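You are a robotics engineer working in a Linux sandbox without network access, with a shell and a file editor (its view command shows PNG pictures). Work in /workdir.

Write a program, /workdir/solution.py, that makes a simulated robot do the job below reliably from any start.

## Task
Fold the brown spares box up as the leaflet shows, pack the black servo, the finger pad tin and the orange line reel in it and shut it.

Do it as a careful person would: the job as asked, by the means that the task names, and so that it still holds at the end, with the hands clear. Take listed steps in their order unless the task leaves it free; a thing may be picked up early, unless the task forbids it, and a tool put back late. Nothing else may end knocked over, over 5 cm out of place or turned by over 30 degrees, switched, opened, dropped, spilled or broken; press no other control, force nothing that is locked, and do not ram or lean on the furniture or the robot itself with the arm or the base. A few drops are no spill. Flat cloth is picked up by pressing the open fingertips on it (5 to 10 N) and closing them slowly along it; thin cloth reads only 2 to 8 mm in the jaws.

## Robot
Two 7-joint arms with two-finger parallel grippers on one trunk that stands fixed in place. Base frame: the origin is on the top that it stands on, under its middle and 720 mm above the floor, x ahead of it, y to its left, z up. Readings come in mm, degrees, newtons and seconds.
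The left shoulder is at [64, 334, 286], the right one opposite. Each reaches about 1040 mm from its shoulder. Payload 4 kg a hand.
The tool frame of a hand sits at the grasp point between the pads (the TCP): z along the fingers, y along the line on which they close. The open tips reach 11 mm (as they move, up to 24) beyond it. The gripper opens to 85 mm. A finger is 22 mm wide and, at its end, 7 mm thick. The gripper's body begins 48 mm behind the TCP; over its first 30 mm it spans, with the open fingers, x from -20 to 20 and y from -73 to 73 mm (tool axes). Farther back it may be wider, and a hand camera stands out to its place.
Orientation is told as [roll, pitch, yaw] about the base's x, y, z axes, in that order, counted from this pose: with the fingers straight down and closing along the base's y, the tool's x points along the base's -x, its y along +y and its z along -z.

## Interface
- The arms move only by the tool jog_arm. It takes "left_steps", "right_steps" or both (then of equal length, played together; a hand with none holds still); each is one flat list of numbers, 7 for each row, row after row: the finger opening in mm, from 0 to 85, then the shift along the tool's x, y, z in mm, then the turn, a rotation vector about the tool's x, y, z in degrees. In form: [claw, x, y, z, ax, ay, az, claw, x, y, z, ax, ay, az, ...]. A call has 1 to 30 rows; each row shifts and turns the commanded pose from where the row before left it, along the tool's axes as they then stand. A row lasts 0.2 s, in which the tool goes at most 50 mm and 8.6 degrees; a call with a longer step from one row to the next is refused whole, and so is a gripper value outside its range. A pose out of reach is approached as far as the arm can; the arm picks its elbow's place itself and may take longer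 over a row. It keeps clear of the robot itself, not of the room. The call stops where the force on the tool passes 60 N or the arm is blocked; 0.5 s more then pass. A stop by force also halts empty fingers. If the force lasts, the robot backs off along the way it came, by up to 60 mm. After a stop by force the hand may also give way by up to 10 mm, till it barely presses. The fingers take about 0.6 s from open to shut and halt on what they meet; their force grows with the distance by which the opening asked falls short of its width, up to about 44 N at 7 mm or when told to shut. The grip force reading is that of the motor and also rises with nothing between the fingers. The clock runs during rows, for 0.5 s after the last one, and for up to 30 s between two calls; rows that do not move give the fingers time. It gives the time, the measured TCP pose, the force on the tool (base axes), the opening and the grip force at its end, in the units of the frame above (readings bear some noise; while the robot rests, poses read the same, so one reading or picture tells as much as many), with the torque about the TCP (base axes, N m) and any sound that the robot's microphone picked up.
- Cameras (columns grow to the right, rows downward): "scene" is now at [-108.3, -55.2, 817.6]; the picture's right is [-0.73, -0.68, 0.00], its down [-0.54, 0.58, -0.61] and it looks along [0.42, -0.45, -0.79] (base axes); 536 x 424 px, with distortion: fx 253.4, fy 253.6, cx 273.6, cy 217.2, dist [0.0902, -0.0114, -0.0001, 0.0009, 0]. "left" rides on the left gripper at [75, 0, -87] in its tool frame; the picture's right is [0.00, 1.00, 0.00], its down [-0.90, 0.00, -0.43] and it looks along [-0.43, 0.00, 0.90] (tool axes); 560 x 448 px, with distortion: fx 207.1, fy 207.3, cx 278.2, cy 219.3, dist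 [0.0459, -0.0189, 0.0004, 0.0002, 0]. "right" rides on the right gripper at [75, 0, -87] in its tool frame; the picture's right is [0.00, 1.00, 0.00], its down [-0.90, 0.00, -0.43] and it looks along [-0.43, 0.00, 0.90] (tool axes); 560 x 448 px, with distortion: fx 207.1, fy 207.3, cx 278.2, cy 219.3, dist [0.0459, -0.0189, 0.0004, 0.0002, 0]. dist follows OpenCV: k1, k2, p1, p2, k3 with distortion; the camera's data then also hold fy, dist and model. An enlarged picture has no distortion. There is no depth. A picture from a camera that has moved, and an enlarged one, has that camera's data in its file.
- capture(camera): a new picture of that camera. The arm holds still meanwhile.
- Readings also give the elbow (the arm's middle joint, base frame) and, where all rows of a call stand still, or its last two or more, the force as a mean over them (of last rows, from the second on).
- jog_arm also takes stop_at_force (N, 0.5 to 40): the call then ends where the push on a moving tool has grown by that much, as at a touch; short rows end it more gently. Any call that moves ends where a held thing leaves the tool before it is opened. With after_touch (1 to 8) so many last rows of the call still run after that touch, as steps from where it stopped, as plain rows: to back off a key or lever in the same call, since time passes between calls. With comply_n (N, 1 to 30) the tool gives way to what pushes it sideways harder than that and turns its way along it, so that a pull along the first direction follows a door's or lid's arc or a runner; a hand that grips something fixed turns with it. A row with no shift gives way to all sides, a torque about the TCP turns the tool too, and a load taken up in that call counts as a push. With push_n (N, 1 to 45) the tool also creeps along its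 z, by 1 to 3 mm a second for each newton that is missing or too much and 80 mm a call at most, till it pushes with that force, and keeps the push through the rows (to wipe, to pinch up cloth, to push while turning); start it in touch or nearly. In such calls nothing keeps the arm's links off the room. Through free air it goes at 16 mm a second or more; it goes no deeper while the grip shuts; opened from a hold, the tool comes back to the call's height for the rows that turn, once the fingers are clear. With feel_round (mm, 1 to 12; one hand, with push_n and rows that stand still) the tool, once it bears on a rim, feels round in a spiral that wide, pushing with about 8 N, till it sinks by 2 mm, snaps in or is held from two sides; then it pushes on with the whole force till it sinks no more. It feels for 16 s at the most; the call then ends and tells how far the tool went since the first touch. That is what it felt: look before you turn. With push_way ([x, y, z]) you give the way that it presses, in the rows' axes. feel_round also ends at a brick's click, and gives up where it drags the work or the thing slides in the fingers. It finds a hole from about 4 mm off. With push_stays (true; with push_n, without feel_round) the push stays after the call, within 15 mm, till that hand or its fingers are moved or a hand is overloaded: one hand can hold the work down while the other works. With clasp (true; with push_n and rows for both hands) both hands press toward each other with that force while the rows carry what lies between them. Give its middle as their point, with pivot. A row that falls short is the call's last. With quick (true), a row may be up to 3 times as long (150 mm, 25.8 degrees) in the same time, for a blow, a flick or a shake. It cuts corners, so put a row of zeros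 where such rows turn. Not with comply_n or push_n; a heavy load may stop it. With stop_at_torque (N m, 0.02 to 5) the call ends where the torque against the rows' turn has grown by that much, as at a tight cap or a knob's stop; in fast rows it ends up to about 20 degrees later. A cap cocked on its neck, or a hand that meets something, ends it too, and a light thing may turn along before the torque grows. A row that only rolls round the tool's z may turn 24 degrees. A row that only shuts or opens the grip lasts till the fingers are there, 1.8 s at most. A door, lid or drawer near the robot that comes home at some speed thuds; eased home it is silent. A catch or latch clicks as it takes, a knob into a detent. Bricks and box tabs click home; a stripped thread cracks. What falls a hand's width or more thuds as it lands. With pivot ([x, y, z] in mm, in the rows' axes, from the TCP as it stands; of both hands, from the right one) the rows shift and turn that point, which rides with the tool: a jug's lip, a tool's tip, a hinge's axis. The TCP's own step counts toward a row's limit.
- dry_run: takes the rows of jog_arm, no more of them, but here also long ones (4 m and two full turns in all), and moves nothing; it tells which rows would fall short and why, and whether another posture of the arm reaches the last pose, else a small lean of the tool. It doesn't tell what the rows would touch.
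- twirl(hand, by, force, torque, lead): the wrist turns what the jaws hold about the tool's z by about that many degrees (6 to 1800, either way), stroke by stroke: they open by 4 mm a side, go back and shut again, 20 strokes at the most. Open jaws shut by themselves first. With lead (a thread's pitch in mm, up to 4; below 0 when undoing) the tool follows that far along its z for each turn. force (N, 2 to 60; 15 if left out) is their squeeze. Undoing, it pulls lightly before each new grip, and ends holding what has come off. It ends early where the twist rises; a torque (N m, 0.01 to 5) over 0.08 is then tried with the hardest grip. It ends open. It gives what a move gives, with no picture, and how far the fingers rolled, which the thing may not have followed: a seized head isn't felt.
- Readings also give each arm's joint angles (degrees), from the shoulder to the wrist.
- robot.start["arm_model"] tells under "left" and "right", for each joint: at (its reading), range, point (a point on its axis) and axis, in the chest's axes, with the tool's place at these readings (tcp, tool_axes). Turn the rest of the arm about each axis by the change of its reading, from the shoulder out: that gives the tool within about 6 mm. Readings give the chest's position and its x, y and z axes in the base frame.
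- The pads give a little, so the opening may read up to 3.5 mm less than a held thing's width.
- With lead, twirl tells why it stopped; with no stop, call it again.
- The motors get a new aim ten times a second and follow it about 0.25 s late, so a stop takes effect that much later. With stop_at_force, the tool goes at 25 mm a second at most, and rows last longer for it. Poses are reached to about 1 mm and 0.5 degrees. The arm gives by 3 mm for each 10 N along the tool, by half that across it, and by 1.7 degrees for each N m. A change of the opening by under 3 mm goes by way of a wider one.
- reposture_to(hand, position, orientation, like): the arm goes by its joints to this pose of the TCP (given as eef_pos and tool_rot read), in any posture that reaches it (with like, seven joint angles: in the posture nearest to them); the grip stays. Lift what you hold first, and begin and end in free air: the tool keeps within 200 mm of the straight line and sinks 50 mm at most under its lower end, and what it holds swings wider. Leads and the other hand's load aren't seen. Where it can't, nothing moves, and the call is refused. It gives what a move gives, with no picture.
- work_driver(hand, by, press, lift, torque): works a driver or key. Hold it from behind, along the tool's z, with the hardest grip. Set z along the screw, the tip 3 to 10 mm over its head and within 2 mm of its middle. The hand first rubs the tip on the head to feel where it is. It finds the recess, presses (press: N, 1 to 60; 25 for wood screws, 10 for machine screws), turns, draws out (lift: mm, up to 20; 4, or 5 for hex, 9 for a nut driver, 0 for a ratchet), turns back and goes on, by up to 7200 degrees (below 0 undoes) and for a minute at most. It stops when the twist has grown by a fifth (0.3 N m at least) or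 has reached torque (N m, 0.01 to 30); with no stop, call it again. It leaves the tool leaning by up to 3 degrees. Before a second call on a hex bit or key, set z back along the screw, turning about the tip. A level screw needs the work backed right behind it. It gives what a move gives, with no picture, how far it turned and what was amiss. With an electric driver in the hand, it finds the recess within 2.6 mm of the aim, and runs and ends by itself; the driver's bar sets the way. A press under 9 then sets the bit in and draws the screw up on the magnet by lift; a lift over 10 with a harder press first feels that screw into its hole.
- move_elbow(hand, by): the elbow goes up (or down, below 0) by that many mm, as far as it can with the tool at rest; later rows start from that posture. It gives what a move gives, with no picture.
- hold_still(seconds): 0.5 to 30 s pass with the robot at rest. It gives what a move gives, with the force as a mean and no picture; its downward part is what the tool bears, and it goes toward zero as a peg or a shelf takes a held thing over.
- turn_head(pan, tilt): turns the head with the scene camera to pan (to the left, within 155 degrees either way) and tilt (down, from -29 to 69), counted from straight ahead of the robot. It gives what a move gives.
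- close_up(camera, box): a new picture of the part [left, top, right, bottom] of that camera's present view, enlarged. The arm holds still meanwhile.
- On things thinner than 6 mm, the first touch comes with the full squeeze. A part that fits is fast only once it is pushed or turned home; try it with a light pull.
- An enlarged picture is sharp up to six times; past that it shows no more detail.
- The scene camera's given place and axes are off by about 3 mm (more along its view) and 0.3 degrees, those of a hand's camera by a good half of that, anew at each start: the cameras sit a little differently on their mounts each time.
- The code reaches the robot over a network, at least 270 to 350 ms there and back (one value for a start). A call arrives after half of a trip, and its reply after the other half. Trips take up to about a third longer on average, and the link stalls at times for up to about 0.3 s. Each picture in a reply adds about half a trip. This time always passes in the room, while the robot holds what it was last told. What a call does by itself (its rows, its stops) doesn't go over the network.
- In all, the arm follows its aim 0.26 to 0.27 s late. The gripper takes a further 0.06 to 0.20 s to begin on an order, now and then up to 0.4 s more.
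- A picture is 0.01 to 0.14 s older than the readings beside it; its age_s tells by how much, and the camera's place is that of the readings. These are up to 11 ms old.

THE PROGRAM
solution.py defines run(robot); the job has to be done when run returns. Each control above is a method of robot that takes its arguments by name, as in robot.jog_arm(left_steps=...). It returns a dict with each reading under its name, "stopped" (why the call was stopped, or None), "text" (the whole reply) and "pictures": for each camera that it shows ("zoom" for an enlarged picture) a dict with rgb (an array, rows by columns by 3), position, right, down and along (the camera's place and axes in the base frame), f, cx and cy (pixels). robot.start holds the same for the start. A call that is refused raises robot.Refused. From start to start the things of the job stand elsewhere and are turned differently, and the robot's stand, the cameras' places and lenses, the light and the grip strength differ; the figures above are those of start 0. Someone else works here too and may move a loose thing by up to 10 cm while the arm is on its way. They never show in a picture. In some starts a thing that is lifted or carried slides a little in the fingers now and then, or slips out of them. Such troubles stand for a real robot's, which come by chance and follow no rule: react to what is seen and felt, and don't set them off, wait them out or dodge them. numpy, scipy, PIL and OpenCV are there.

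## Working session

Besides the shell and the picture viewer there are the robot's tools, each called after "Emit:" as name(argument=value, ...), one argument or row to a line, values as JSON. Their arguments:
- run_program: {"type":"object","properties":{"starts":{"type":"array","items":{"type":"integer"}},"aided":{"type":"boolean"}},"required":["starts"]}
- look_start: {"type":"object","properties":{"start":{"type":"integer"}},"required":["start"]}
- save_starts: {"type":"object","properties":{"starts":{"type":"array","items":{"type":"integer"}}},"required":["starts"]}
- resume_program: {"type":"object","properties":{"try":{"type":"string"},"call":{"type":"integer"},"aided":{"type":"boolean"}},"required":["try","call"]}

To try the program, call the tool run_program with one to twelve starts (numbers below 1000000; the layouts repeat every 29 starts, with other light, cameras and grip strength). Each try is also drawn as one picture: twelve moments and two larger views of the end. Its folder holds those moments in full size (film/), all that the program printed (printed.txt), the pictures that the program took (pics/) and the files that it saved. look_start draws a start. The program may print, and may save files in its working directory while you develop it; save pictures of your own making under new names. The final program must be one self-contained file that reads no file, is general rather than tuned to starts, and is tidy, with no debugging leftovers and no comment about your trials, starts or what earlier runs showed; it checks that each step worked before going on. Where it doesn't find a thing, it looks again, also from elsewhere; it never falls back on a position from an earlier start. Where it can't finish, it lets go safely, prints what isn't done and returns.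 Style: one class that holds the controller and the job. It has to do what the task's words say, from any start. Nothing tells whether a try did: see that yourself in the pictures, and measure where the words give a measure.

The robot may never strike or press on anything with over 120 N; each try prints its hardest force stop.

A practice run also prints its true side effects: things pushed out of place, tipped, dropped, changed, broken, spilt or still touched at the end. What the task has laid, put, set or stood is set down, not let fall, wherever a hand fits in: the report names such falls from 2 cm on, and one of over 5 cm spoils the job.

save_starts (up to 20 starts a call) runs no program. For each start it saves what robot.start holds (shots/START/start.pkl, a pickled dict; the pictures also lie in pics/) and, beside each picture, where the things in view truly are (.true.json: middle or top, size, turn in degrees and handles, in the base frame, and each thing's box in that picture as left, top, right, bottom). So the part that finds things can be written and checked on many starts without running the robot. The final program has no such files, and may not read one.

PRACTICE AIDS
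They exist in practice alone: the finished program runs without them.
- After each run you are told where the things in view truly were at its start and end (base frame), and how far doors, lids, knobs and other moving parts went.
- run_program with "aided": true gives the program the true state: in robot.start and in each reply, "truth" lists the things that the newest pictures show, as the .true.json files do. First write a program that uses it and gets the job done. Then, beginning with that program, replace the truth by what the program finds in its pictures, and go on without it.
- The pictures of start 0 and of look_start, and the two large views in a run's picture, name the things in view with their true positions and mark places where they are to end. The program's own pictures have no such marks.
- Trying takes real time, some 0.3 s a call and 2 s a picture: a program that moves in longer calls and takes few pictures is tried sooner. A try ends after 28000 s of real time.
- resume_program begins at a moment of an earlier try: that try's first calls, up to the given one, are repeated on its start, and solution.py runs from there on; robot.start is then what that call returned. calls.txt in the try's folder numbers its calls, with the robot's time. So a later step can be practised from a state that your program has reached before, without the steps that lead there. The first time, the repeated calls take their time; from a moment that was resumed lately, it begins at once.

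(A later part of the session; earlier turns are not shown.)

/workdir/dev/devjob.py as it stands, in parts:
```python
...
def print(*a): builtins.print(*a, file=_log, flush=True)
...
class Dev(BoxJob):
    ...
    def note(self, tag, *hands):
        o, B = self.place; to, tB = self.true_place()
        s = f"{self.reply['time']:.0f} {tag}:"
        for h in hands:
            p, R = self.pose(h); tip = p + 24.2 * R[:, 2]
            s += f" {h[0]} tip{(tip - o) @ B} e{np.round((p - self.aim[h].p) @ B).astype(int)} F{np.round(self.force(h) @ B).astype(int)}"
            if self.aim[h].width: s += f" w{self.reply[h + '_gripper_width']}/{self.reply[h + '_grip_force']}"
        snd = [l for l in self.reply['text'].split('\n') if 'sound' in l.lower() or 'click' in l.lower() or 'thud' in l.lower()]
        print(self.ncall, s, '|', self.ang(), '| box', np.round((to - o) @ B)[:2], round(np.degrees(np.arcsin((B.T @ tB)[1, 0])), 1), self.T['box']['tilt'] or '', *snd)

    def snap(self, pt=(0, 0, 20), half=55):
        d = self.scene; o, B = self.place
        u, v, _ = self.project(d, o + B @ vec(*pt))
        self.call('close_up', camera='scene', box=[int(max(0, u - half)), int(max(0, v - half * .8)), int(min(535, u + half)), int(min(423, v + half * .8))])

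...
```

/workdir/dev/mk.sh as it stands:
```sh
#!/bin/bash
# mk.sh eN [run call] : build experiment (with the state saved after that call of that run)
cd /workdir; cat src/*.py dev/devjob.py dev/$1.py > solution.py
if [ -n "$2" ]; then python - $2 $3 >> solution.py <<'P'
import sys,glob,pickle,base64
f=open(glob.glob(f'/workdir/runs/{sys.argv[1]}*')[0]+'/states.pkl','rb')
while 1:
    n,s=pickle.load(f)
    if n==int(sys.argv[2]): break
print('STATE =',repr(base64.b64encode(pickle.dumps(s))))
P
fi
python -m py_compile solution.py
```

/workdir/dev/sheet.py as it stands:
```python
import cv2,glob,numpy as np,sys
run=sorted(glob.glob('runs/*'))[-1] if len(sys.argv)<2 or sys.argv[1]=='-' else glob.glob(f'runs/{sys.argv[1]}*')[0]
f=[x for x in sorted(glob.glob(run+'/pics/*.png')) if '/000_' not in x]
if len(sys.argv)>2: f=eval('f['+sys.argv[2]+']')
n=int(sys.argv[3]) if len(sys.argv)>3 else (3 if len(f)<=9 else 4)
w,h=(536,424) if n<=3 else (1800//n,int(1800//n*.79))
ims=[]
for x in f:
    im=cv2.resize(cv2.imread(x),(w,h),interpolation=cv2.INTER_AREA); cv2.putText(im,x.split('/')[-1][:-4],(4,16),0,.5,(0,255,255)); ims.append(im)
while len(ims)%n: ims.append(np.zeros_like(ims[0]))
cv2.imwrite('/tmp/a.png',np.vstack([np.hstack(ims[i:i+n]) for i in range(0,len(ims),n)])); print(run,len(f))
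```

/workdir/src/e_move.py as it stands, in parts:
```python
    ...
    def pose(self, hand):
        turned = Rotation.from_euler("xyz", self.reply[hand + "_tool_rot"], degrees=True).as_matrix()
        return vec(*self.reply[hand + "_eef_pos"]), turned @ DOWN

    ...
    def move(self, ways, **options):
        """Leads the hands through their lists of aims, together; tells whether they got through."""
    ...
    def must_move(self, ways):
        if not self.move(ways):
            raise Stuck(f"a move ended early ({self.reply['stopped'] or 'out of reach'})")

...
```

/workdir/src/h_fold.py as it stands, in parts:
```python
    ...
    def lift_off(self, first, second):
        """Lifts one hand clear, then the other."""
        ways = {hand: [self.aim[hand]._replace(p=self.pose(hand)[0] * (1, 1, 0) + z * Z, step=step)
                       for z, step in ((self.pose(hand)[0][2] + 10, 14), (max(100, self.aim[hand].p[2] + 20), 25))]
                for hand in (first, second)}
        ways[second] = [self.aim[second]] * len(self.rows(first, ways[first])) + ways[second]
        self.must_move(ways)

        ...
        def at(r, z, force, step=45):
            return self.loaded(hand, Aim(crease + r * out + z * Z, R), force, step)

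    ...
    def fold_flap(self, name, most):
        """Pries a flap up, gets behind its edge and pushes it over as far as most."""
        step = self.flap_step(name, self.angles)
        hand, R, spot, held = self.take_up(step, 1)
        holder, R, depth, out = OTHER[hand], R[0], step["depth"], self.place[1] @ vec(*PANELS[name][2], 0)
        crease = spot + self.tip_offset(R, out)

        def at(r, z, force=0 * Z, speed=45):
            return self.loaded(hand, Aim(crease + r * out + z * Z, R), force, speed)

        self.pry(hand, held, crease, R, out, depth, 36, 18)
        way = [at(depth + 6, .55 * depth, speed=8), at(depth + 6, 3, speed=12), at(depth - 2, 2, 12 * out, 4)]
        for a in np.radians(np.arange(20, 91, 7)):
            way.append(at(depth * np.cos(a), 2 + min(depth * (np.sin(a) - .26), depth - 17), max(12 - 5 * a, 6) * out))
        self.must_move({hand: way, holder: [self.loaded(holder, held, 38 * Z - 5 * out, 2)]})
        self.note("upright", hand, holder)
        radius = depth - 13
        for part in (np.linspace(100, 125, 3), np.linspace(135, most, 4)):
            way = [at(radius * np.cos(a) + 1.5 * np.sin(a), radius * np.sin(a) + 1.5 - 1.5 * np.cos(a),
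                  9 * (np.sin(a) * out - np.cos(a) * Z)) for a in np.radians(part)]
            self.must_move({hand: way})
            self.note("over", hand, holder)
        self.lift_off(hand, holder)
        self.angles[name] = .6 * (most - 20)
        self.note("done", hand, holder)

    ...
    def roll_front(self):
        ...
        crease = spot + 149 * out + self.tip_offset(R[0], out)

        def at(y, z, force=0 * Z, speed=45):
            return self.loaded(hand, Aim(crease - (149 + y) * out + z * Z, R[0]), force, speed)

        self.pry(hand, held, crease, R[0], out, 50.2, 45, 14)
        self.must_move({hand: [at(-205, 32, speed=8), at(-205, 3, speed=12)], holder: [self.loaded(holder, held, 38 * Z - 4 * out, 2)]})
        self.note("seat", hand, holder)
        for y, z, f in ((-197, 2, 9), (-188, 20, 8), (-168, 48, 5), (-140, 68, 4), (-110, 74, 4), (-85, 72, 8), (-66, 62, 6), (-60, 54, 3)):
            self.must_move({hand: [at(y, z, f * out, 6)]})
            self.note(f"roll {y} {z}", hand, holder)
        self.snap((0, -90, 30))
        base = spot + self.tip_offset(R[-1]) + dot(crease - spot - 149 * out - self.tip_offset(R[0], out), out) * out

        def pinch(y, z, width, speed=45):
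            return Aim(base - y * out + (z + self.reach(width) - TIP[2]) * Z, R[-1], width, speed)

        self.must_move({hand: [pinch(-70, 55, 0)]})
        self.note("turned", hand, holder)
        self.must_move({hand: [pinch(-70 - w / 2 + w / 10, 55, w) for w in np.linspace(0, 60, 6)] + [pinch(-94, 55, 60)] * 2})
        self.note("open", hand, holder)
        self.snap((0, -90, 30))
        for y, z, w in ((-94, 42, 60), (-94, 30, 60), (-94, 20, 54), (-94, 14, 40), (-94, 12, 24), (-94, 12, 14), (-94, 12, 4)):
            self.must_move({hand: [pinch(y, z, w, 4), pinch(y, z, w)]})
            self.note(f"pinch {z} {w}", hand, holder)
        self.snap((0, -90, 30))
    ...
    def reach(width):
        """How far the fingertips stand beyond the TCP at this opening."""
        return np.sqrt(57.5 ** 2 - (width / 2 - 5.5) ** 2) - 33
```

```bash
cd /workdir
python - <<'E'
s=open('/workdir/src/h_fold.py').read()
a=s.index("        for y, z, f in ((-197"); b=s.index("        base = spot")
s=s[:a]+'''        self.must_move({hand: [at(y, z, f * out, 6) for y, z, f in (
            (-197, 2, 9), (-188, 20, 8), (-168, 48, 5), (-140, 68, 4), (-110, 74, 3), (-85, 72, 2), (-70, 62, 0))]})
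        self.note("rolled", hand, holder)
'''+s[b:]
a=s.index("        self.must_move({hand: [pinch(-70, 55, 0)]})"); b=s.index("        self.lift_off(hand, holder)\n        self.angles.update")
s=s[:a]+'''        self.must_move({hand: [pinch(-70, 58, 0)]})
        self.note("turned", hand, holder)
        self.must_move({hand: [pinch(-68 - w * .38, 57, w) for w in np.linspace(0, 44, 5)] + [pinch(-85, 57, 44)] * 2})
        self.note("open", hand, holder)
        for outer, z, w in ((-104, 48, 40), (-100, 40, 36), (-99, 33, 33), (-99, 27, 28), (-99, 22, 22), (-99, 18, 16), (-99, 16, 11), (-96, 16, 3)):
            self.move({hand: [pinch(outer + w / 2, z, w, 4), pinch(outer + w / 2, z, w)]})
            self.note(f"pinch {z} {w}", hand, holder)
            if z in (40, 27, 16): self.snap((0, -90, 30), 40)
        self.move({hand: [pinch(-94, 16, 30)] * 3})
        self.note("let go", hand, holder)
'''+s[b:]
open('/workdir/src/h_fold.py','w').write(s)
s=open('/workdir/dev/devjob.py').read()
s=s.replace('''        for h in hands:
            p, R = self.pose(h); tip = p + 24.2 * R[:, 2]''','''        for h in hands[:getattr(self, 'nh', 2)]:
            p, R = self.pose(h); tip = p + self.reach(np.clip(self.reply[h + '_gripper_width'], 0, 85)) * R[:, 2]''')
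open('/workdir/dev/devjob.py','w').write(s)
E
cat > dev/e9.py <<'E'
def run(robot):
    j = Dev(robot); j.nh = 1
    try:
        j.roll_front(); j.snap()
    except Exception:
        print(traceback.format_exc())
E
sed -n 40,48p runs/022*/calls.txt; head -3 runs/022*/calls.txt;  dev/mk.sh e9 022 114
```

```text
40 101.3 s move_elbow
41 102.5 s jog_arm
42 104.3 s jog_arm
43 105.8 s jog_arm
44 107.4 s jog_arm
45 107.7 s capture
46 110.5 s jog_arm
47 113.6 s jog_arm
48 116.8 s jog_arm
1 1.9 s move_elbow
2 5.8 s jog_arm
3 7.0 s move_elbow
```

Emit:
resume_program(
  try="022_start17",
  call=114,
  aided=true,
)

```text
start 17: the program ran to its end; ended at 324 s after 25 calls; force stops 2, the hardest at 64 N; side effects: kit box inner is still touched; picture: runs/023_start17/film.png
truly, at the start (base frame, mm): brown spares box middle [259.0, 289.0, 2.0], turned 17.0 degrees; black servo middle [91.0, -174.0, 10.0], turned -64.0 degrees; brown spares box inside top [258.0, 291.0, 3.0], turned 17.0 degrees; finger pad tin middle [96.0, 142.0, 10.0], turned 12.0 degrees; orange line reel middle [238.0, -94.0, 10.0], turned 108.0 degrees; leaflet middle [530.0, 357.0, 133.0], turned -88.0 degrees; brown spares box right lid wing middle [288.0, 551.0, 2.0], turned to 0.0 degrees (shut 90.0, open 0.0); brown spares box inner wall middle [311.0, 121.0, 2.0], turned to 0.0 degrees (shut 90.0, open 0.0); brown spares box right back ear middle [333.0, 439.0, 2.0], turned to 0.0 degrees (shut 90.0, open 0.0); brown spares box wall top middle [303.0, 147.0, 2.0], turned to -0.0 degrees (shut 90.0, open 0.0); brown spares box front wall middle [295.0, 173.0, 2.0], turned to -0.0 degrees (shut 90.0, open 0.0); brown spares box right front ear middle [406.0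, 207.0, 2.0], turned to -0.0 degrees (shut 90.0, open 0.0); brown spares box left front ear middle [185.0, 138.0, 2.0], turned to -0.0 degrees (shut 90.0, open 0.0); brown spares box right side middle [370.0, 324.0, 2.0], turned to 0.0 degrees (shut 90.0, open 0.0); brown spares box lid middle [188.0, 516.0, 2.0], turned to 0.0 degrees (shut 90.0, open 0.0); brown spares box back wall middle [223.0, 405.0, 2.0], turned to -0.0 degrees (shut 90.0, open 0.0)
truly, at the end (base frame, mm): brown spares box middle [430.0, -106.0, 2.0], turned 38.0 degrees; black servo middle [91.0, -174.0, 10.0], turned -64.0 degrees; brown spares box inside top [429.0, -105.0, 3.0], turned 38.0 degrees; finger pad tin middle [177.0, -212.0, 10.0], turned 78.0 degrees; orange line reel middle [329.0, -330.0, 10.0], turned -180.0 degrees; brown spares box inner wall middle [494.0, -187.0, 62.0], turned to 31.5 degrees (shut 90.0, open 0.0); brown spares box wall top middle [506.0, -203.0, 45.0], turned to 56.7 degrees (shut 90.0, open 0.0); brown spares box front wall middle [499.0, -193.0, 22.0], turned to 54.8 degrees (shut 90.0, open 0.0); brown spares box left front ear middle [436.0, -229.0, 33.0], turned to 76.0 degrees (shut 90.0, open 0.0); brown spares box right front ear middle [547.0, -141.0, 33.0], turned to 77.5 degrees (shut 90.0, open 0.0); brown spares box left back ear middle [309.0, -73.0, 33.0], turned to 73.4 degrees (shut 90.0, open 0.0); brown spares box right back ear middle [424.0, 18.0, 32.0], turned to 73.5 degrees (shut 90.0, open 0.0); brown spares box back wall middle [354.0, -11.0, 2.0], turned to -0.0 degrees (shut 90.0, open 0.0); brown spares box left side middle [352.0, -168.0, 25.0], turned to 72.8 degrees (shut 90.0, open 0.0); brown spares box right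 side middle [506.0, -46.0, 25.0], turned to 75.2 degrees (shut 90.0, open 0.0); brown spares box lid middle [282.0, 80.0, 2.0], turned to 0.0 degrees (shut 90.0, open 0.0)
truly, parts that move: brown spares box right lid wing turns from 90 (shut) to 0 (open) degrees: 0 at the start, 0 to 1 on the way, 0.9 at the end; brown spares box inner wall turns from 90 (shut) to 0 (open) degrees: 0 at the start, 0 to 58.8 on the way, 31.5 at the end; brown spares box right back ear turns from 90 (shut) to 0 (open) degrees: 0 at the start, -14.2 to 144.6 on the way, 73.5 at the end; brown spares box wall top turns from 90 (shut) to 0 (open) degrees: -0 at the start, -0 to 97.9 on the way, 56.7 at the end; brown spares box front wall turns from 90 (shut) to 0 (open) degrees: -0 at the start, -0.1 to 95.7 on the way, 54.8 at the end; brown spares box right front ear turns from 90 (shut) to 0 (open) degrees: -0 at the start, -0 to 130.3 on the way, 77.5 at the end; brown spares box left front ear turns from 90 (shut) to 0 (open) degrees: -0 at the start, -11.6 to 144.5 on the way, 76 at the end; brown spares box right side turns from 90 (shut) to 0 (open) degrees: 0 at the start, -0.1 to 142.2 on the way, 75.2 at the end
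```

```bash
cd /workdir; cat $(ls -d runs/*|tail -1)/log.txt; python dev/sheet.py - "-6:"
```

```text
  plan 28 right push x [ 0. -1. -0.] z [ 0.1  0.  -1. ] [  -2.9 -222.4   26. ] hold [ 0. 75.  3.] x [ 0.7 -0.7  0.1] z [ 0.  -0.1 -1. ]
elbow right 49 37.6 23.4
118 281 down: r tip[  -0.8 -221.7    0.3] e[ 0 -3  2] F[-1  0  6] | LS65 LBE74 RBE74 RS66 LFE74 RFE75 | box [0. 0.] 0.0 
119 283 push: r tip[  -0.4 -210.5    0.2] e[ -1 -11   3] F[  0 -11   5] | LS65 LBE74 RBE74 RS66 LFE74 RFE75 | box [ 1. -1.] 0.0 
120 287 pried: r tip[  -0.4 -197.9   34.4] e[  0 -13   4] F[  1 -13   7] | LS65 LBE74 RBE74 RS66 LFE74 RFE75 IW24 | box [0. 0.] 0.0 
121 290 seat: r tip[  -0.9 -216.8    1. ] e[-1 -1 -2] F[0 0 0] | LS65 LBE74 RBE74 RS66 LFE74 RFE75 IW8 | box [0. 0.] 0.0 
123 298 rolled: r tip[  0.2 -81.2  68.3] e[0 0 6] F[ 0  1 10] | LS67 LBE74 RBE74 RS68 FW78 LFE105 RFE75 IW24 | box [ 1. -1.] 0.0 
124 301 turned: r tip[  1.7 -71.2  61.8] e[ 1 -1  2] F[3 1 8] | LS71 LBE74 RBE74 RS72 FW88 LFE122 RFE75 IW24 | box [ 1. -1.] 0.0 
125 303 open: r tip[ -0.5 -85.   60.3] e[0 0 2] F[-1  2  8] w44.5/2.3 | LS75 LBE74 RBE74 RS76 FW94 LFE126 RFE75 IW21 | box [ 1. -1.] 0.0 
126 304 pinch 48 40: r tip[ -0.6 -82.2  57.6] e[0 1 8] F[-4  5 20] w41.6/5.8 | LS78 LBE74 RBE74 RS79 FW96 LFE130 RFE75 IW24 | box [ 1. -1.] 0.0 
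127 306 pinch 40 36: r tip[ -0.7 -79.2  56.3] e[-1  2 15] F[-8  6 34] w38.2/8.1 | LS79 LBE74 RBE74 RS80 FW96 LFE131 RFE75 IW25 | box [ 1. -1.] 0.0 
129 308 pinch 33 33: r tip[ -0.6 -79.6  54.8] e[ 0  2 20] F[-10   9  46] w35.9/10.0 | LS80 LBE74 RBE74 RS81 FW95 LFE132 WT56 RFE130 IW27 | box [ 1. -1.] 0.0 
STOP jog_arm stopped in row 3 (right hand): the force on the tool passed its limit at 62 N (the reading
130 309 pinch 27 28: r tip[ -0.8 -75.6  57.3] e[0 0 0] F[-3  0 10] w28.3/1.8 | LS80 LBE74 RBE74 RS81 FW94 LFE123 WT57 RFE119 IW23 | box [ 1. -1.] 0.0 
STOP jog_arm stopped in row 10 (right hand): the force on the tool passed its limit at 64 N (the readin
132 312 pinch 22 22: r tip[ -0.1 -82.2  53.1] e[0 0 0] F[-3  0  9] w22.4/0.1 | LS87 LBE74 RBE74 RS86 FW91 LFE108 WT72 RFE97 IW20 | box [ 1. -1.] 0.0 
133 315 pinch 18 16: r tip[  4.4 -90.1  32.2] e[ 4  1 12] F[-4  3 34] w29.8/24.5 | LS91 LBE74 RBE74 RS90 FW91 LFE91 WT98 RFE90 IW58 | box [ 1. -1.] 0.0 
134 316 pinch 16 11: r tip[  4.8 -89.6  29.9] e[ 5  4 11] F[-1  6 34] w31.7/23.5 | LS91 LBE74 RBE74 RS90 FW90 LFE90 WT98 RFE90 IW58 | box [ 1. -1.] 0.0 
136 318 pinch 16 3: r tip[  4.9 -89.7  29.4] e[ 5  4 11] F[-2  8 33] w31.7/22.4 | LS91 LBE74 RBE74 RS90 FW90 LFE90 WT98 RFE90 IW59 | box [ 1. -1.] 0.0 
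STOP jog_arm stopped in row 1 (right hand): the held thing left the tool; the commanded pose is now the
138 321 let go: r tip[  4.9 -88.4  32.3] e[0 0 0] F[0 2 4] w33.4/0.3 | LS89 LBE73 RBE74 RS89 FW87 LFE89 WT86 RFE90 IW43 | box [  1. -13.] 0.0 
Traceback (most recent call last):
  File "solution.py", line 993, in run
    j.roll_front(); j.snap()
    ~~~~~~~~~~~~^^
  File "solution.py", line 891, in roll_front
    self.lift_off(hand, holder)
    ~~~~~~~~~~~~~^^^^^^^^^^^^^^
  File "solution.py", line 798, in lift_off
    self.must_move(ways)
    ~~~~~~~~~~~~~~^^^^^^
  File "solution.py", line 453, in must_move
    raise Stuck(f"a move ended early ({self.reply['stopped'] or 'out of reach'})")
<run_path>.Stuck: a move ended early (out of reach)

runs/023_start17 5
```

View /tmp/a.png

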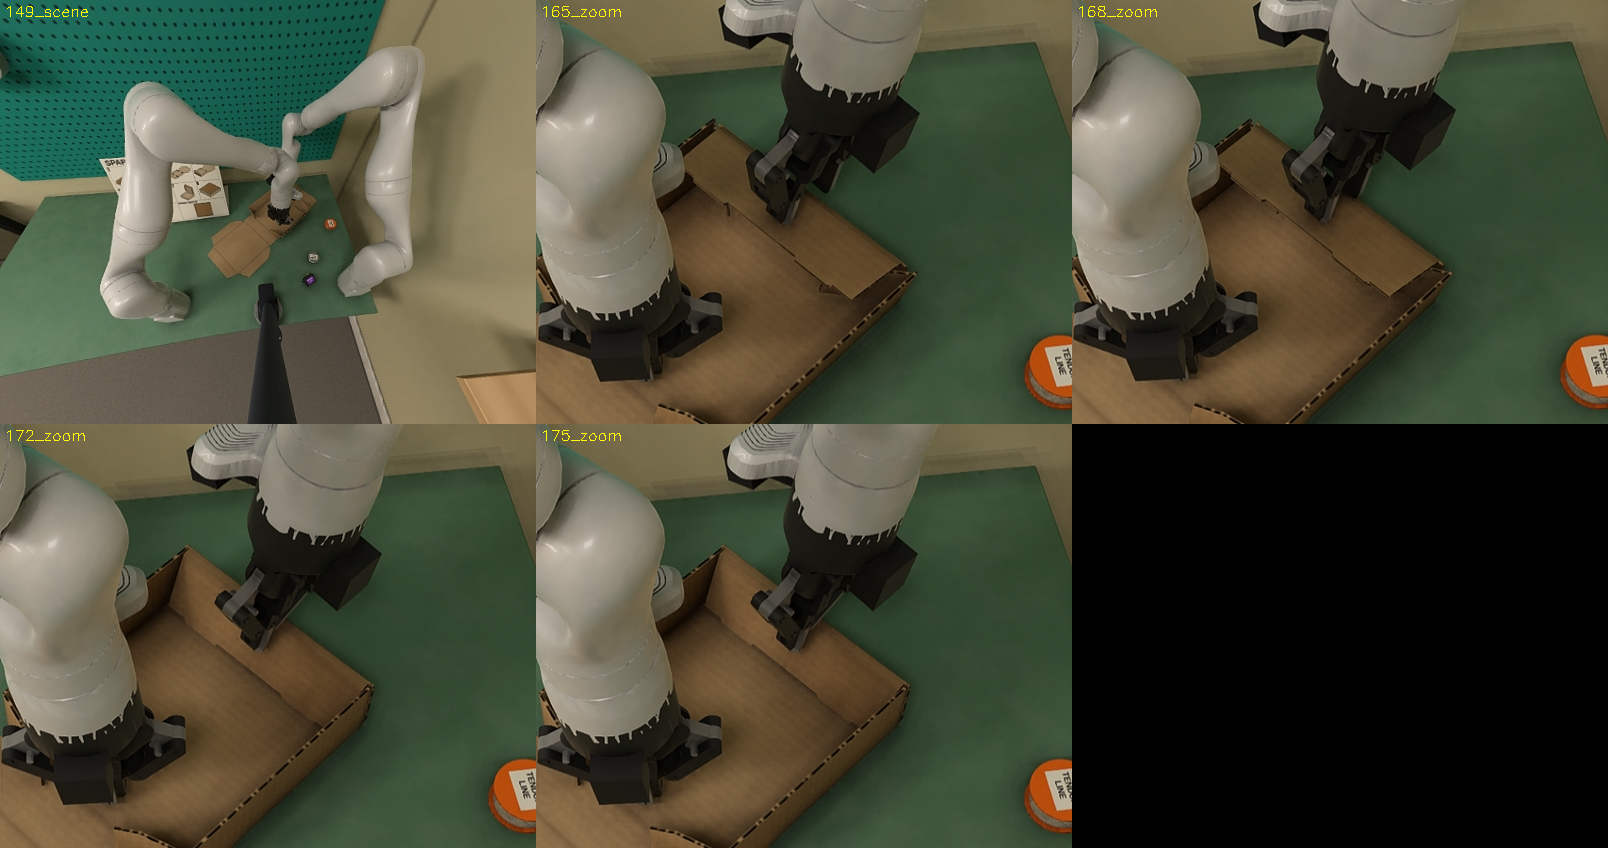

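```bash
cd /workdir; ls; ls dev src runs | head -100; wc -l src/*.py
```

```text
__pycache__
dev
pics
runs
shots
solution.py
src
start0
dev:
base.py
calls.py
devjob.py
e1.py
e2.py
e3.py
e4.py
e5.py
e6.py
e7.py
e8.py
e9.py
fake.py
kin.py
maps.py
mk.sh
off.py
ortho.py
sheet.py

runs:
003_start5
004_start8
005_start16
006_start16
007_start16
008_start16
009_start17
010_start17
011_start16
012_start16
013_start16
014_start16
015_start16
016_start16
017_start16
018_start16
019_start0
020_start17
021_start17
022_start17
023_start17

src:
a_head.py
b_init.py
c_plan.py
d_see.py
e_move.py
f_carry.py
g_drag.py
h_fold.py
   90 src/a_head.py
   17 src/b_init.py
  214 src/c_plan.py
   58 src/d_see.py
  193 src/e_move.py
   53 src/f_carry.py
  144 src/g_drag.py
  129 src/h_fold.py
  898 total
```

```bash
cd /workdir; cat src/a_head.py src/b_init.py src/c_plan.py
```

```text
"""Folds the spares box, packs the servo, the tin and the reel in it and shuts it.

Lengths are in mm, angles in degrees, forces in N. The box frame has its origin in the
middle of the box floor, x to the right, y toward the lid and z up.
"""
import itertools
from collections import namedtuple

import cv2
import numpy as np
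from scipy.spatial.transform import Rotation

X, Y, Z = np.eye(3)
DOWN = np.diag([-1.0, 1.0, -1.0])
HANDS = ("left", "right")
OTHER = {"left": "right", "right": "left"}

# Arm and hand. Balls are x, y, z, radius in the tool frame; the first four are the fingers.
UPPER_ARM, FOREARM, WRIST_TO_TCP = 421.0, 314.0, 309.5
TIP = np.array([11.0, 6.3, 24.2])
HAND_BALLS = np.array([
    (0, 3, 12, 13), (0, -3, 12, 13), (0, 3, -8, 15), (0, -3, -8, 15),
    (0, 20, -28, 20), (0, -20, -28, 20), (0, 42, -58, 24), (0, -42, -58, 24),
    (0, 0, -62, 26), (0, 0, -105, 43), (77, 0, -95, 24), (-40, 0, -95, 25), (0, 0, -155, 45),
    (50, 0, -152, 31), (0, 0, -205, 46), (0, 0, -258, 47), (0, 0, -310, 50)], float)
BALL_SPREAD = np.array([.5, -.5, .5, -.5, .45, -.45, .12, -.12] + [0] * 9)
LEAFLET = (210.0, 96.5, 265.0)

# The things to pack: name -> (width in the jaws, radius that it takes up, height).
ITEMS = {"black servo": (41.0, 34.0, 20.0), "finger pad tin": (49.0, 25.0, 19.0), "orange line reel": (50.0, 25.0, 19.0)}

# Newtons for each mm that a hand gives way, downward and sideways.
STIFF_DOWN, STIFF_SIDE = 2.4, 1.65

# The blank: panel -> (parent, a point of its crease, direction away from the parent, outline).
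CARD = 3.0
PANELS = {
    "floor": (None, (0, 0), (0, 1), [(-91.5, -96.5), (91.5, -96.5), (91.5, 96.5), (-91.5, 96.5)]),
    "front wall": ("floor", (0, -96.5), (0, -1), [(-93, -96.5), (-93, -145.7), (93, -145.7), (93, -96.5)]),
    "wall top": ("front wall", (0, -145.7), (0, -1), [(-91, -145.7), (-88.5, -152.3), (88.5, -152.3), (91, -145.7)]),
    "inner wall": ("wall top", (0, -152.3), (0, -1), [(-88.5, -152.3), (-86, -199.2), (86, -199.2), (88.5, -152.3)]),
    "back wall": ("floor", (0, 96.5), (0, 1), [(-91.5, 96.5), (91.5, 96.5), (91.5, 145.9), (-91.5, 145.9)]),
    "lid": ("back wall", (0, 145.9), (0, 1), [(-88, 145.9), (88, 145.9), (88, 329), (-88, 329)]),
    "lid flap": ("lid", (0, 329), (0, 1), [(-83, 329), (83, 329), (72, 371), (-72, 371)]),
}
for _name, _s in (("right", 1), ("left", -1)):
    for _panel, _parent, _point, _out, _outline in (
            ("side", "floor", (91.5, 0), (1, 0), [(91.5, -93.3), (140.7, -93.3), (140.7, 93.3), (91.5, 93.3)]),
            ("front ear", _name + " side", (116.5, -93.3), (0, -1),
             [(94.5, -93.3), (94.5, -153), (128, -153), (138.5, -133), (138.5, -93.3)]),
            ("back ear", _name + " side", (116.5, 93.3), (0, 1),
             [(94.5, 93.3), (138.5, 93.3), (138.5, 130), (128, 149.5), (94.5, 149.5)]),
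            ("lid wing", "lid", (87.5, 250), (1, 0),
             [(87.5, 152), (103, 156), (117, 167), (126, 182), (129, 197), (129, 307), (87.5, 323)])):
        PANELS[f"{_name} {_panel}"] = (_parent, (_s * _point[0], _point[1]), (_s * _out[0], _out[1]),
                                       [(_s * x, y) for x, y in _outline][::_s])


# Where a hand is told to be, how wide, and the longest shift in a row on the way there.
Aim = namedtuple("Aim", "p R width step", defaults=(0.0, 45.0))


def vec(*parts):
    return np.array(parts, float)


def unit(v):
    return v / np.maximum(np.linalg.norm(v, axis=-1, keepdims=True), 1e-9)


def turn(axis, angle):
    """Rotation matrices about an axis; axis and angle may be stacks."""
    return Rotation.from_rotvec(unit(np.asarray(axis, float)) * np.radians(angle)[..., None]).as_matrix()


def dot(a, b):
    return (a * b).sum(-1)


def apply(R, v):
    return (R @ v[..., None])[..., 0]


def wrap(angle):
    return (angle + 180) % 360 - 180


class Stuck(Exception):
    """A step could not be done."""


class BoxJob:
    """Controls both arms and does the job."""

    def __init__(self, robot):
        self.robot = robot
        self.reply = start = robot.start
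        self.chest, self.arm_model = np.array(start["chest position"]), start["arm_model"]
        self.shoulder = {hand: self.chest + vec(*self.arm_model[hand]["point"][0][:2], 0) for hand in HANDS}
        head = np.array(start["pictures"]["scene"]["position"])
        self.posts = [(s * (1, 1, 0), s, 52) for s in self.shoulder.values()]
        self.posts += [(vec(0, 0, 0), vec(0, 0, 90), 50), (vec(-10, 0, 110), vec(35, 0, 110), 40),
                       (vec(0, 0, 110), head, 25)]
        self.radii = np.r_[HAND_BALLS[:, 3], [47] * 3, [52] * 4]
        self.table = self.leaflet = self.place = None
        self.angles, self.items = {}, {}
        self.aim = {hand: Aim(*self.pose(hand), min(start[hand + "_gripper_width"], 85.0)) for hand in HANDS}
    # ------------------------------------------------------------------ room and clearance

    def arm_shape(self, hand, p, R, width=0.0):
        """Balls that fill the arm at these tool poses, and how far it is inside its joint ranges."""
        shoulder, tool = self.shoulder[hand], R[..., 2]
        wrist = p - WRIST_TO_TCP * tool
        span = wrist - shoulder
        length = np.linalg.norm(span, axis=-1)
        ahead = unit(span * (1, 1, 0))
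        bend = np.clip((UPPER_ARM ** 2 + length ** 2 - FOREARM ** 2) / (2 * UPPER_ARM * length), -1, 1)
        tilt = np.pi / 2 - np.arcsin(span[..., 2] / length) - np.arccos(bend)
        elbow = shoulder + UPPER_ARM * (np.sin(tilt)[..., None] * ahead + np.cos(tilt)[..., None] * Z)
        fore = unit(wrist - elbow)
        hinge = unit(np.cross(fore, tool))
        swing = np.degrees(np.arccos(np.clip(dot(hinge, np.cross(Z, ahead)), -1, 1)))
        pitch = np.degrees(np.arccos(np.clip(dot(fore, tool), -1, 1)))
        roll = np.degrees(np.arccos(np.clip(-dot(hinge, R[..., 1]), -1, 1)))
        ease = np.minimum.reduce([length - 258, 712 - length, 2 * (112 - pitch), 2 * (pitch - 6), 95 - swing,
                                  162 - roll, 3 * (np.degrees(tilt) + 2)])
        share = vec(.25, .5, .75, 1)[:, None]
        balls = np.concatenate([self.hand_balls(p, R, width),
                                wrist[..., None, :] + share * (elbow - wrist)[..., None, :],
                                elbow[..., None, :] + share[:3] * (shoulder - elbow)[..., None, :]], -2)
        return balls, ease

    def leaflet_gap(self, points):
        """Distance of points from the A-shaped leaflet."""
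        half, foot, top = LEAFLET
        local = (points - self.leaflet[0]) @ self.leaflet[1]
        y, z = np.abs(local[..., 1]), local[..., 2]
        slope = np.hypot(foot, top)
        across = (y * top + (z - top) * foot) / slope
        beyond = np.maximum(((z - top) * top - y * foot) / slope, 0)
        side = np.where(beyond > 0, np.hypot(across, beyond), across)
        end = np.abs(local[..., 0]) - half
        return np.where((side > 0) & (end > 0), np.hypot(side, end), np.maximum(side, end))

    def trunk_gap(self, points):
        """Distance of points from the camera mast and the feet of both arms."""
        gaps = []
        for a, b, radius in self.posts:
            t = np.clip(dot(points - a, b - a) / dot(b - a, b - a), 0, 1)
            gaps.append(np.linalg.norm(points - a - t[..., None] * (b - a), axis=-1) - radius)
        return np.minimum.reduce(gaps)

    def table_gaps(self, points):
        """Distances of points inside the table's edges; the last edge is the open one at the robot."""
        return self.table[:, 2] - points[..., :2] @ self.table[:, :2].T

    def room_gap(self, hand, balls):
        """Least distance of an arm from the leaflet, the walls, the table top and the trunk."""
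        n = len(HAND_BALLS)
        gap = self.leaflet_gap(balls) - self.radii - 8
        gap[..., :n + 4] = np.minimum(gap[..., :n + 4], self.trunk_gap(balls[..., :n + 4, :]) - self.radii[:n + 4])
        gap[..., 4:] = np.minimum(gap[..., 4:], balls[..., 4:, 2] - self.radii[4:])
        keep = self.radii + np.clip(balls[..., 2] - 400, 0, 80)
        keep = np.minimum(keep[..., None], self.table_gaps(self.shoulder[hand])[:3] - 40)
        return np.minimum(gap, (self.table_gaps(balls)[..., :3] - keep).min(-1)).min(-1)

    def ball_gap(self, a, b):
        """Least distance between two sets of arm balls."""
        n = a.shape[-2]
        square = dot(a, a)[..., :, None] + dot(b, b)[..., None, :] - 2 * a @ np.swapaxes(b, -1, -2)
        return (np.sqrt(np.maximum(square, 0)) - self.radii[:n, None] - self.radii[:n]).min((-1, -2))

    @staticmethod
    def panel_frames(angles):
        """For each panel, the turn and shift that take it from the flat blank to its folded place."""
        frames = {"floor": (np.eye(3), np.zeros(3))}
        for name, (parent, point, out, _) in PANELS.items():
            if parent:
                R0, t0 = frames[parent]
                R, pivot = turn(np.cross((*out, 0), Z), angles.get(name, 0.0)), vec(*point, CARD / 2)
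                frames[name] = R0 @ R, t0 + R0 @ (pivot - R @ pivot)
        return frames

    def card_gap(self, balls, angles, skip=()):
        """Least distance of arm balls, given in the box frame, from the panels that stand up."""
        gap = np.full(balls.shape[:-2], 999.0)
        for name, (R, t) in self.panel_frames(angles).items():
            if name not in skip and np.abs(R - np.eye(3)).max() > .05:
                outline = np.array(PANELS[name][3])
                low, high = vec(*outline.min(0), 0), vec(*outline.max(0), CARD)
                local = (balls - t) @ R
                away = np.linalg.norm(local - np.clip(local, low, high), axis=-1)
                gap = np.minimum(gap, (away - self.radii[:balls.shape[-2]]).min(-1))
        return gap

    @staticmethod
    def hand_balls(p, R, width=0.0):
        local = HAND_BALLS[:, :3] + np.multiply.outer(width, np.outer(BALL_SPREAD, Y))
        return p[..., None, :] + local @ np.swapaxes(R, -1, -2)

    # ------------------------------------------------------------------ ways to hold and to push

    @staticmethod
    def tool_turn(heading, lean):
        """Tool axes with the camera toward heading and the wrist leant along the vector lean, by its length."""
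        lean = np.asarray(lean, float)
        tilt = np.radians(np.stack([-lean[..., 1], lean[..., 0], 0 * lean[..., 0]], -1))
        return Rotation.from_rotvec(tilt).as_matrix() @ turn(Z, np.asarray(heading) + 180.0) @ DOWN

    @staticmethod
    def tip_offset(R, out=None):
        """From the spot that the shut fingertips touch to the TCP: on a floor, or on an edge that faces out."""
        corners = R @ (TIP * [(1, 1, 1), (1, -1, 1), (-1, 1, 1), (-1, -1, 1)]).T
        offset = -R[..., 2] * TIP[2]
        offset[..., 2] = -corners[..., 2, :].min(-1)
        if out is not None:
            offset = offset - out * (dot(offset, out) + (out @ corners).min(-1))[..., None]
        return offset

    def holds(self, spots, angles, count=260, most=30):
        """A fixed random choice of ways to press on these spots of the card."""
        rng = np.random.default_rng(1)
        n = count * 4
        spot = np.array(spots, float)[rng.integers(len(spots), size=n)]
        way, size = rng.uniform(0, 2 * np.pi, n), most * np.sqrt(rng.uniform(0, 1, n))
        R = self.tool_turn(rng.integers(8, size=n) * 45.0, size[:, None] * np.stack([np.cos(way), np.sin(way)], 1))
        p = spot + self.tip_offset(R)
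        free = np.flatnonzero(self.card_gap(self.hand_balls(p, R), angles) > 5)[:count]
        return dict(spot=spot[free], p=p[free], R=R[free], cost=(size[free] / 12) ** 2)

    def pair_up(self, push, hold, angles, skip, line=None):
        """A step: its pushes, its holds, and how well each push goes with each hold."""
        if push["R"].ndim == 3:
            push["R"] = np.repeat(push["R"][:, None], push["p"].shape[1], 1)
        pushing = self.hand_balls(push["p"], push["R"], push.get("width", 0))
        holding = self.hand_balls(hold["p"], hold["R"])
        gap = np.array([self.ball_gap(balls[:, None], holding).min(0) for balls in pushing])
        gap = np.minimum(gap, 10 + 3 * self.card_gap(pushing, angles, skip).min(1)[:, None])
        cost = push["cost"][:, None] + hold["cost"]
        if line is not None:
            off = np.abs(dot(push["spot"][:, None] - hold["spot"], line))
            gap, cost = np.where(off <= 25, gap, -99), cost + (off / 15) ** 2
        return dict(push=push, hold=hold, gap=gap, cost=cost)

    def flap_step(self, name, angles):
        """Ways to lift a long flap by its edge and to fold it right over."""
        parent, point, out, outline = PANELS[name]
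        point, out = vec(*point, 0), vec(*out, 0)
        along = np.cross(Z, out)
        depth = (np.array(outline) @ out[:2]).max() - point @ out
        stations = np.linspace(-1, 1, 5) * (36 if "wing" in name else 60 if "side" in name else 45)
        station, flip, lean = np.array(list(itertools.product(stations, (0, 180), (-24, -12, 0, 12, 24)))).T
        R = self.tool_turn(np.degrees(np.arctan2(out[1], out[0])) + flip, lean[:, None] * along[:2] + out[:2])
        spot = point + station[:, None] * along
        keys = np.array([(depth + 12) * out + Z, (depth + 12) * out + 60 * Z, -36 * out + 6 * Z, -30 * out + 75 * Z])
        push = dict(spot=spot, R=R, p=(spot + self.tip_offset(R, out))[:, None] + keys,
                    cost=(lean / 12) ** 2 + (station / 60) ** 2)
        spots = [point + s * along - d * out + CARD * Z for s in stations for d in (105, 125, 140, 155)]
        return dict(self.pair_up(push, self.holds(spots, angles), angles, [name], along), depth=depth)

    def ear_step(self, name, angles):
        """Ways to sweep an ear round its crease into the box."""
        heading, lx, ly = np.array(list(itertools.product(np.arange(0, 360, 45), (-13, 0, 13), (-13, 0, 13)))).T
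        R = self.tool_turn(heading, np.stack([lx, ly], 1))
        path = self.ear_path(name)
        keys = np.array([path[0] + 45 * Z, path[0], path[len(path) // 2], path[-1], path[-1] + 45 * Z])
        push = dict(R=R, p=np.broadcast_to(keys, (len(R), 5, 3)).copy(), cost=(lx / 9) ** 2 + (ly / 9) ** 2)
        spots = [(x, y, CARD) for x in (-45, 0, 45) for y in (-70, -35, 0, 35, 70)]
        return self.pair_up(push, self.holds(spots, angles), angles, [name, PANELS[name][0]])

    @staticmethod
    def ear_path(name):
        """TCP path, in the box frame, that sweeps an ear."""
        _, point, out, _ = PANELS[name]
        side, end = np.sign(point[0]), out[1]
        angle = np.radians(np.linspace(-62, 128, 14))
        radius = np.interp(angle, (-1, .3), (50, 40))
        return np.stack([side * (99 - radius * np.sin(angle)), end * (93.3 + radius * np.cos(angle)), 56 + 0 * angle], 1)

    def front_step(self, angles):
        """Ways to lift the front strip, roll it over the ears, turn the hand and pinch it home."""
        station, flip, twist, lean = np.array(list(itertools.product(
            (-15, 0, 15), (-90, 90), (-90, 90), (-14, -7, 0, 7, 14)))).T
        headings = flip[:, None] + twist[:, None] * (0, 0, 0, .5, 1, 1)
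        leans = np.repeat(lean, 6)[:, None] * X[:2] - Y[:2]
        R = self.tool_turn(headings.ravel(), leans).reshape(-1, 6, 3, 3)
        spot = station[:, None] * X
        keys = vec((0, -222, 1), (0, -222, 60), (0, -72, 56), (0, -72, 56), (0, -72, 56), (0, -90, 15))
        push = dict(spot=spot, R=R, p=spot[:, None] + self.tip_offset(R) + keys, cost=(lean / 7) ** 2,
                    width=vec(0, 0, 0, 0, 50, 50))
        spots = [(x, y, CARD) for x in (-30, -15, 0, 15, 30) for y in (45, 60, 75)]
        return self.pair_up(push, self.holds(spots, angles), angles, ["front wall", "wall top", "inner wall"], X)

    def rate_step(self, step, place, enough=-99.0):
        """The best way to do a step with the box at this place: score, pushing hand, push and hold."""
        origin, axes = place
        push, hold = step["push"], step["hold"]
        best = (-99.0, None, None, None)
        for hand in HANDS:
            pushing, ease = self.arm_shape(hand, origin + push["p"] @ axes.T, axes @ push["R"], push.get("width", 0))
            can_push = ease.min(1)
            i = np.flatnonzero(can_push > enough)
            can_push = np.minimum(can_push[i], self.room_gap(hand, pushing[i]).min(1)) if len(i) else i
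            if not len(i) or can_push.max() <= enough:
                continue
            holding, ease = self.arm_shape(OTHER[hand], origin + hold["p"] @ axes.T, axes @ hold["R"])
            j = np.flatnonzero(ease > enough)
            if not len(j):
                continue
            can_hold = np.minimum(ease[j], self.room_gap(OTHER[hand], holding[j]))
            gap = np.minimum(np.minimum(can_push[:, None], can_hold), step["gap"][np.ix_(i, j)])
            cost = step["cost"][np.ix_(i, j)]
            score = np.minimum(gap, 35) - cost
            a, b = np.unravel_index(np.argsort(-score, axis=None)[:24], score.shape)
            apart = self.ball_gap(pushing[i[a]], holding[j[b]][:, None]).min(1) - 10
            score = np.minimum(np.minimum(gap[a, b], apart), 35) - cost[a, b]
            k = np.argmax(score)
            if score[k] > best[0]:
                best = (score[k], hand, i[a[k]], j[b[k]])
        return best
```

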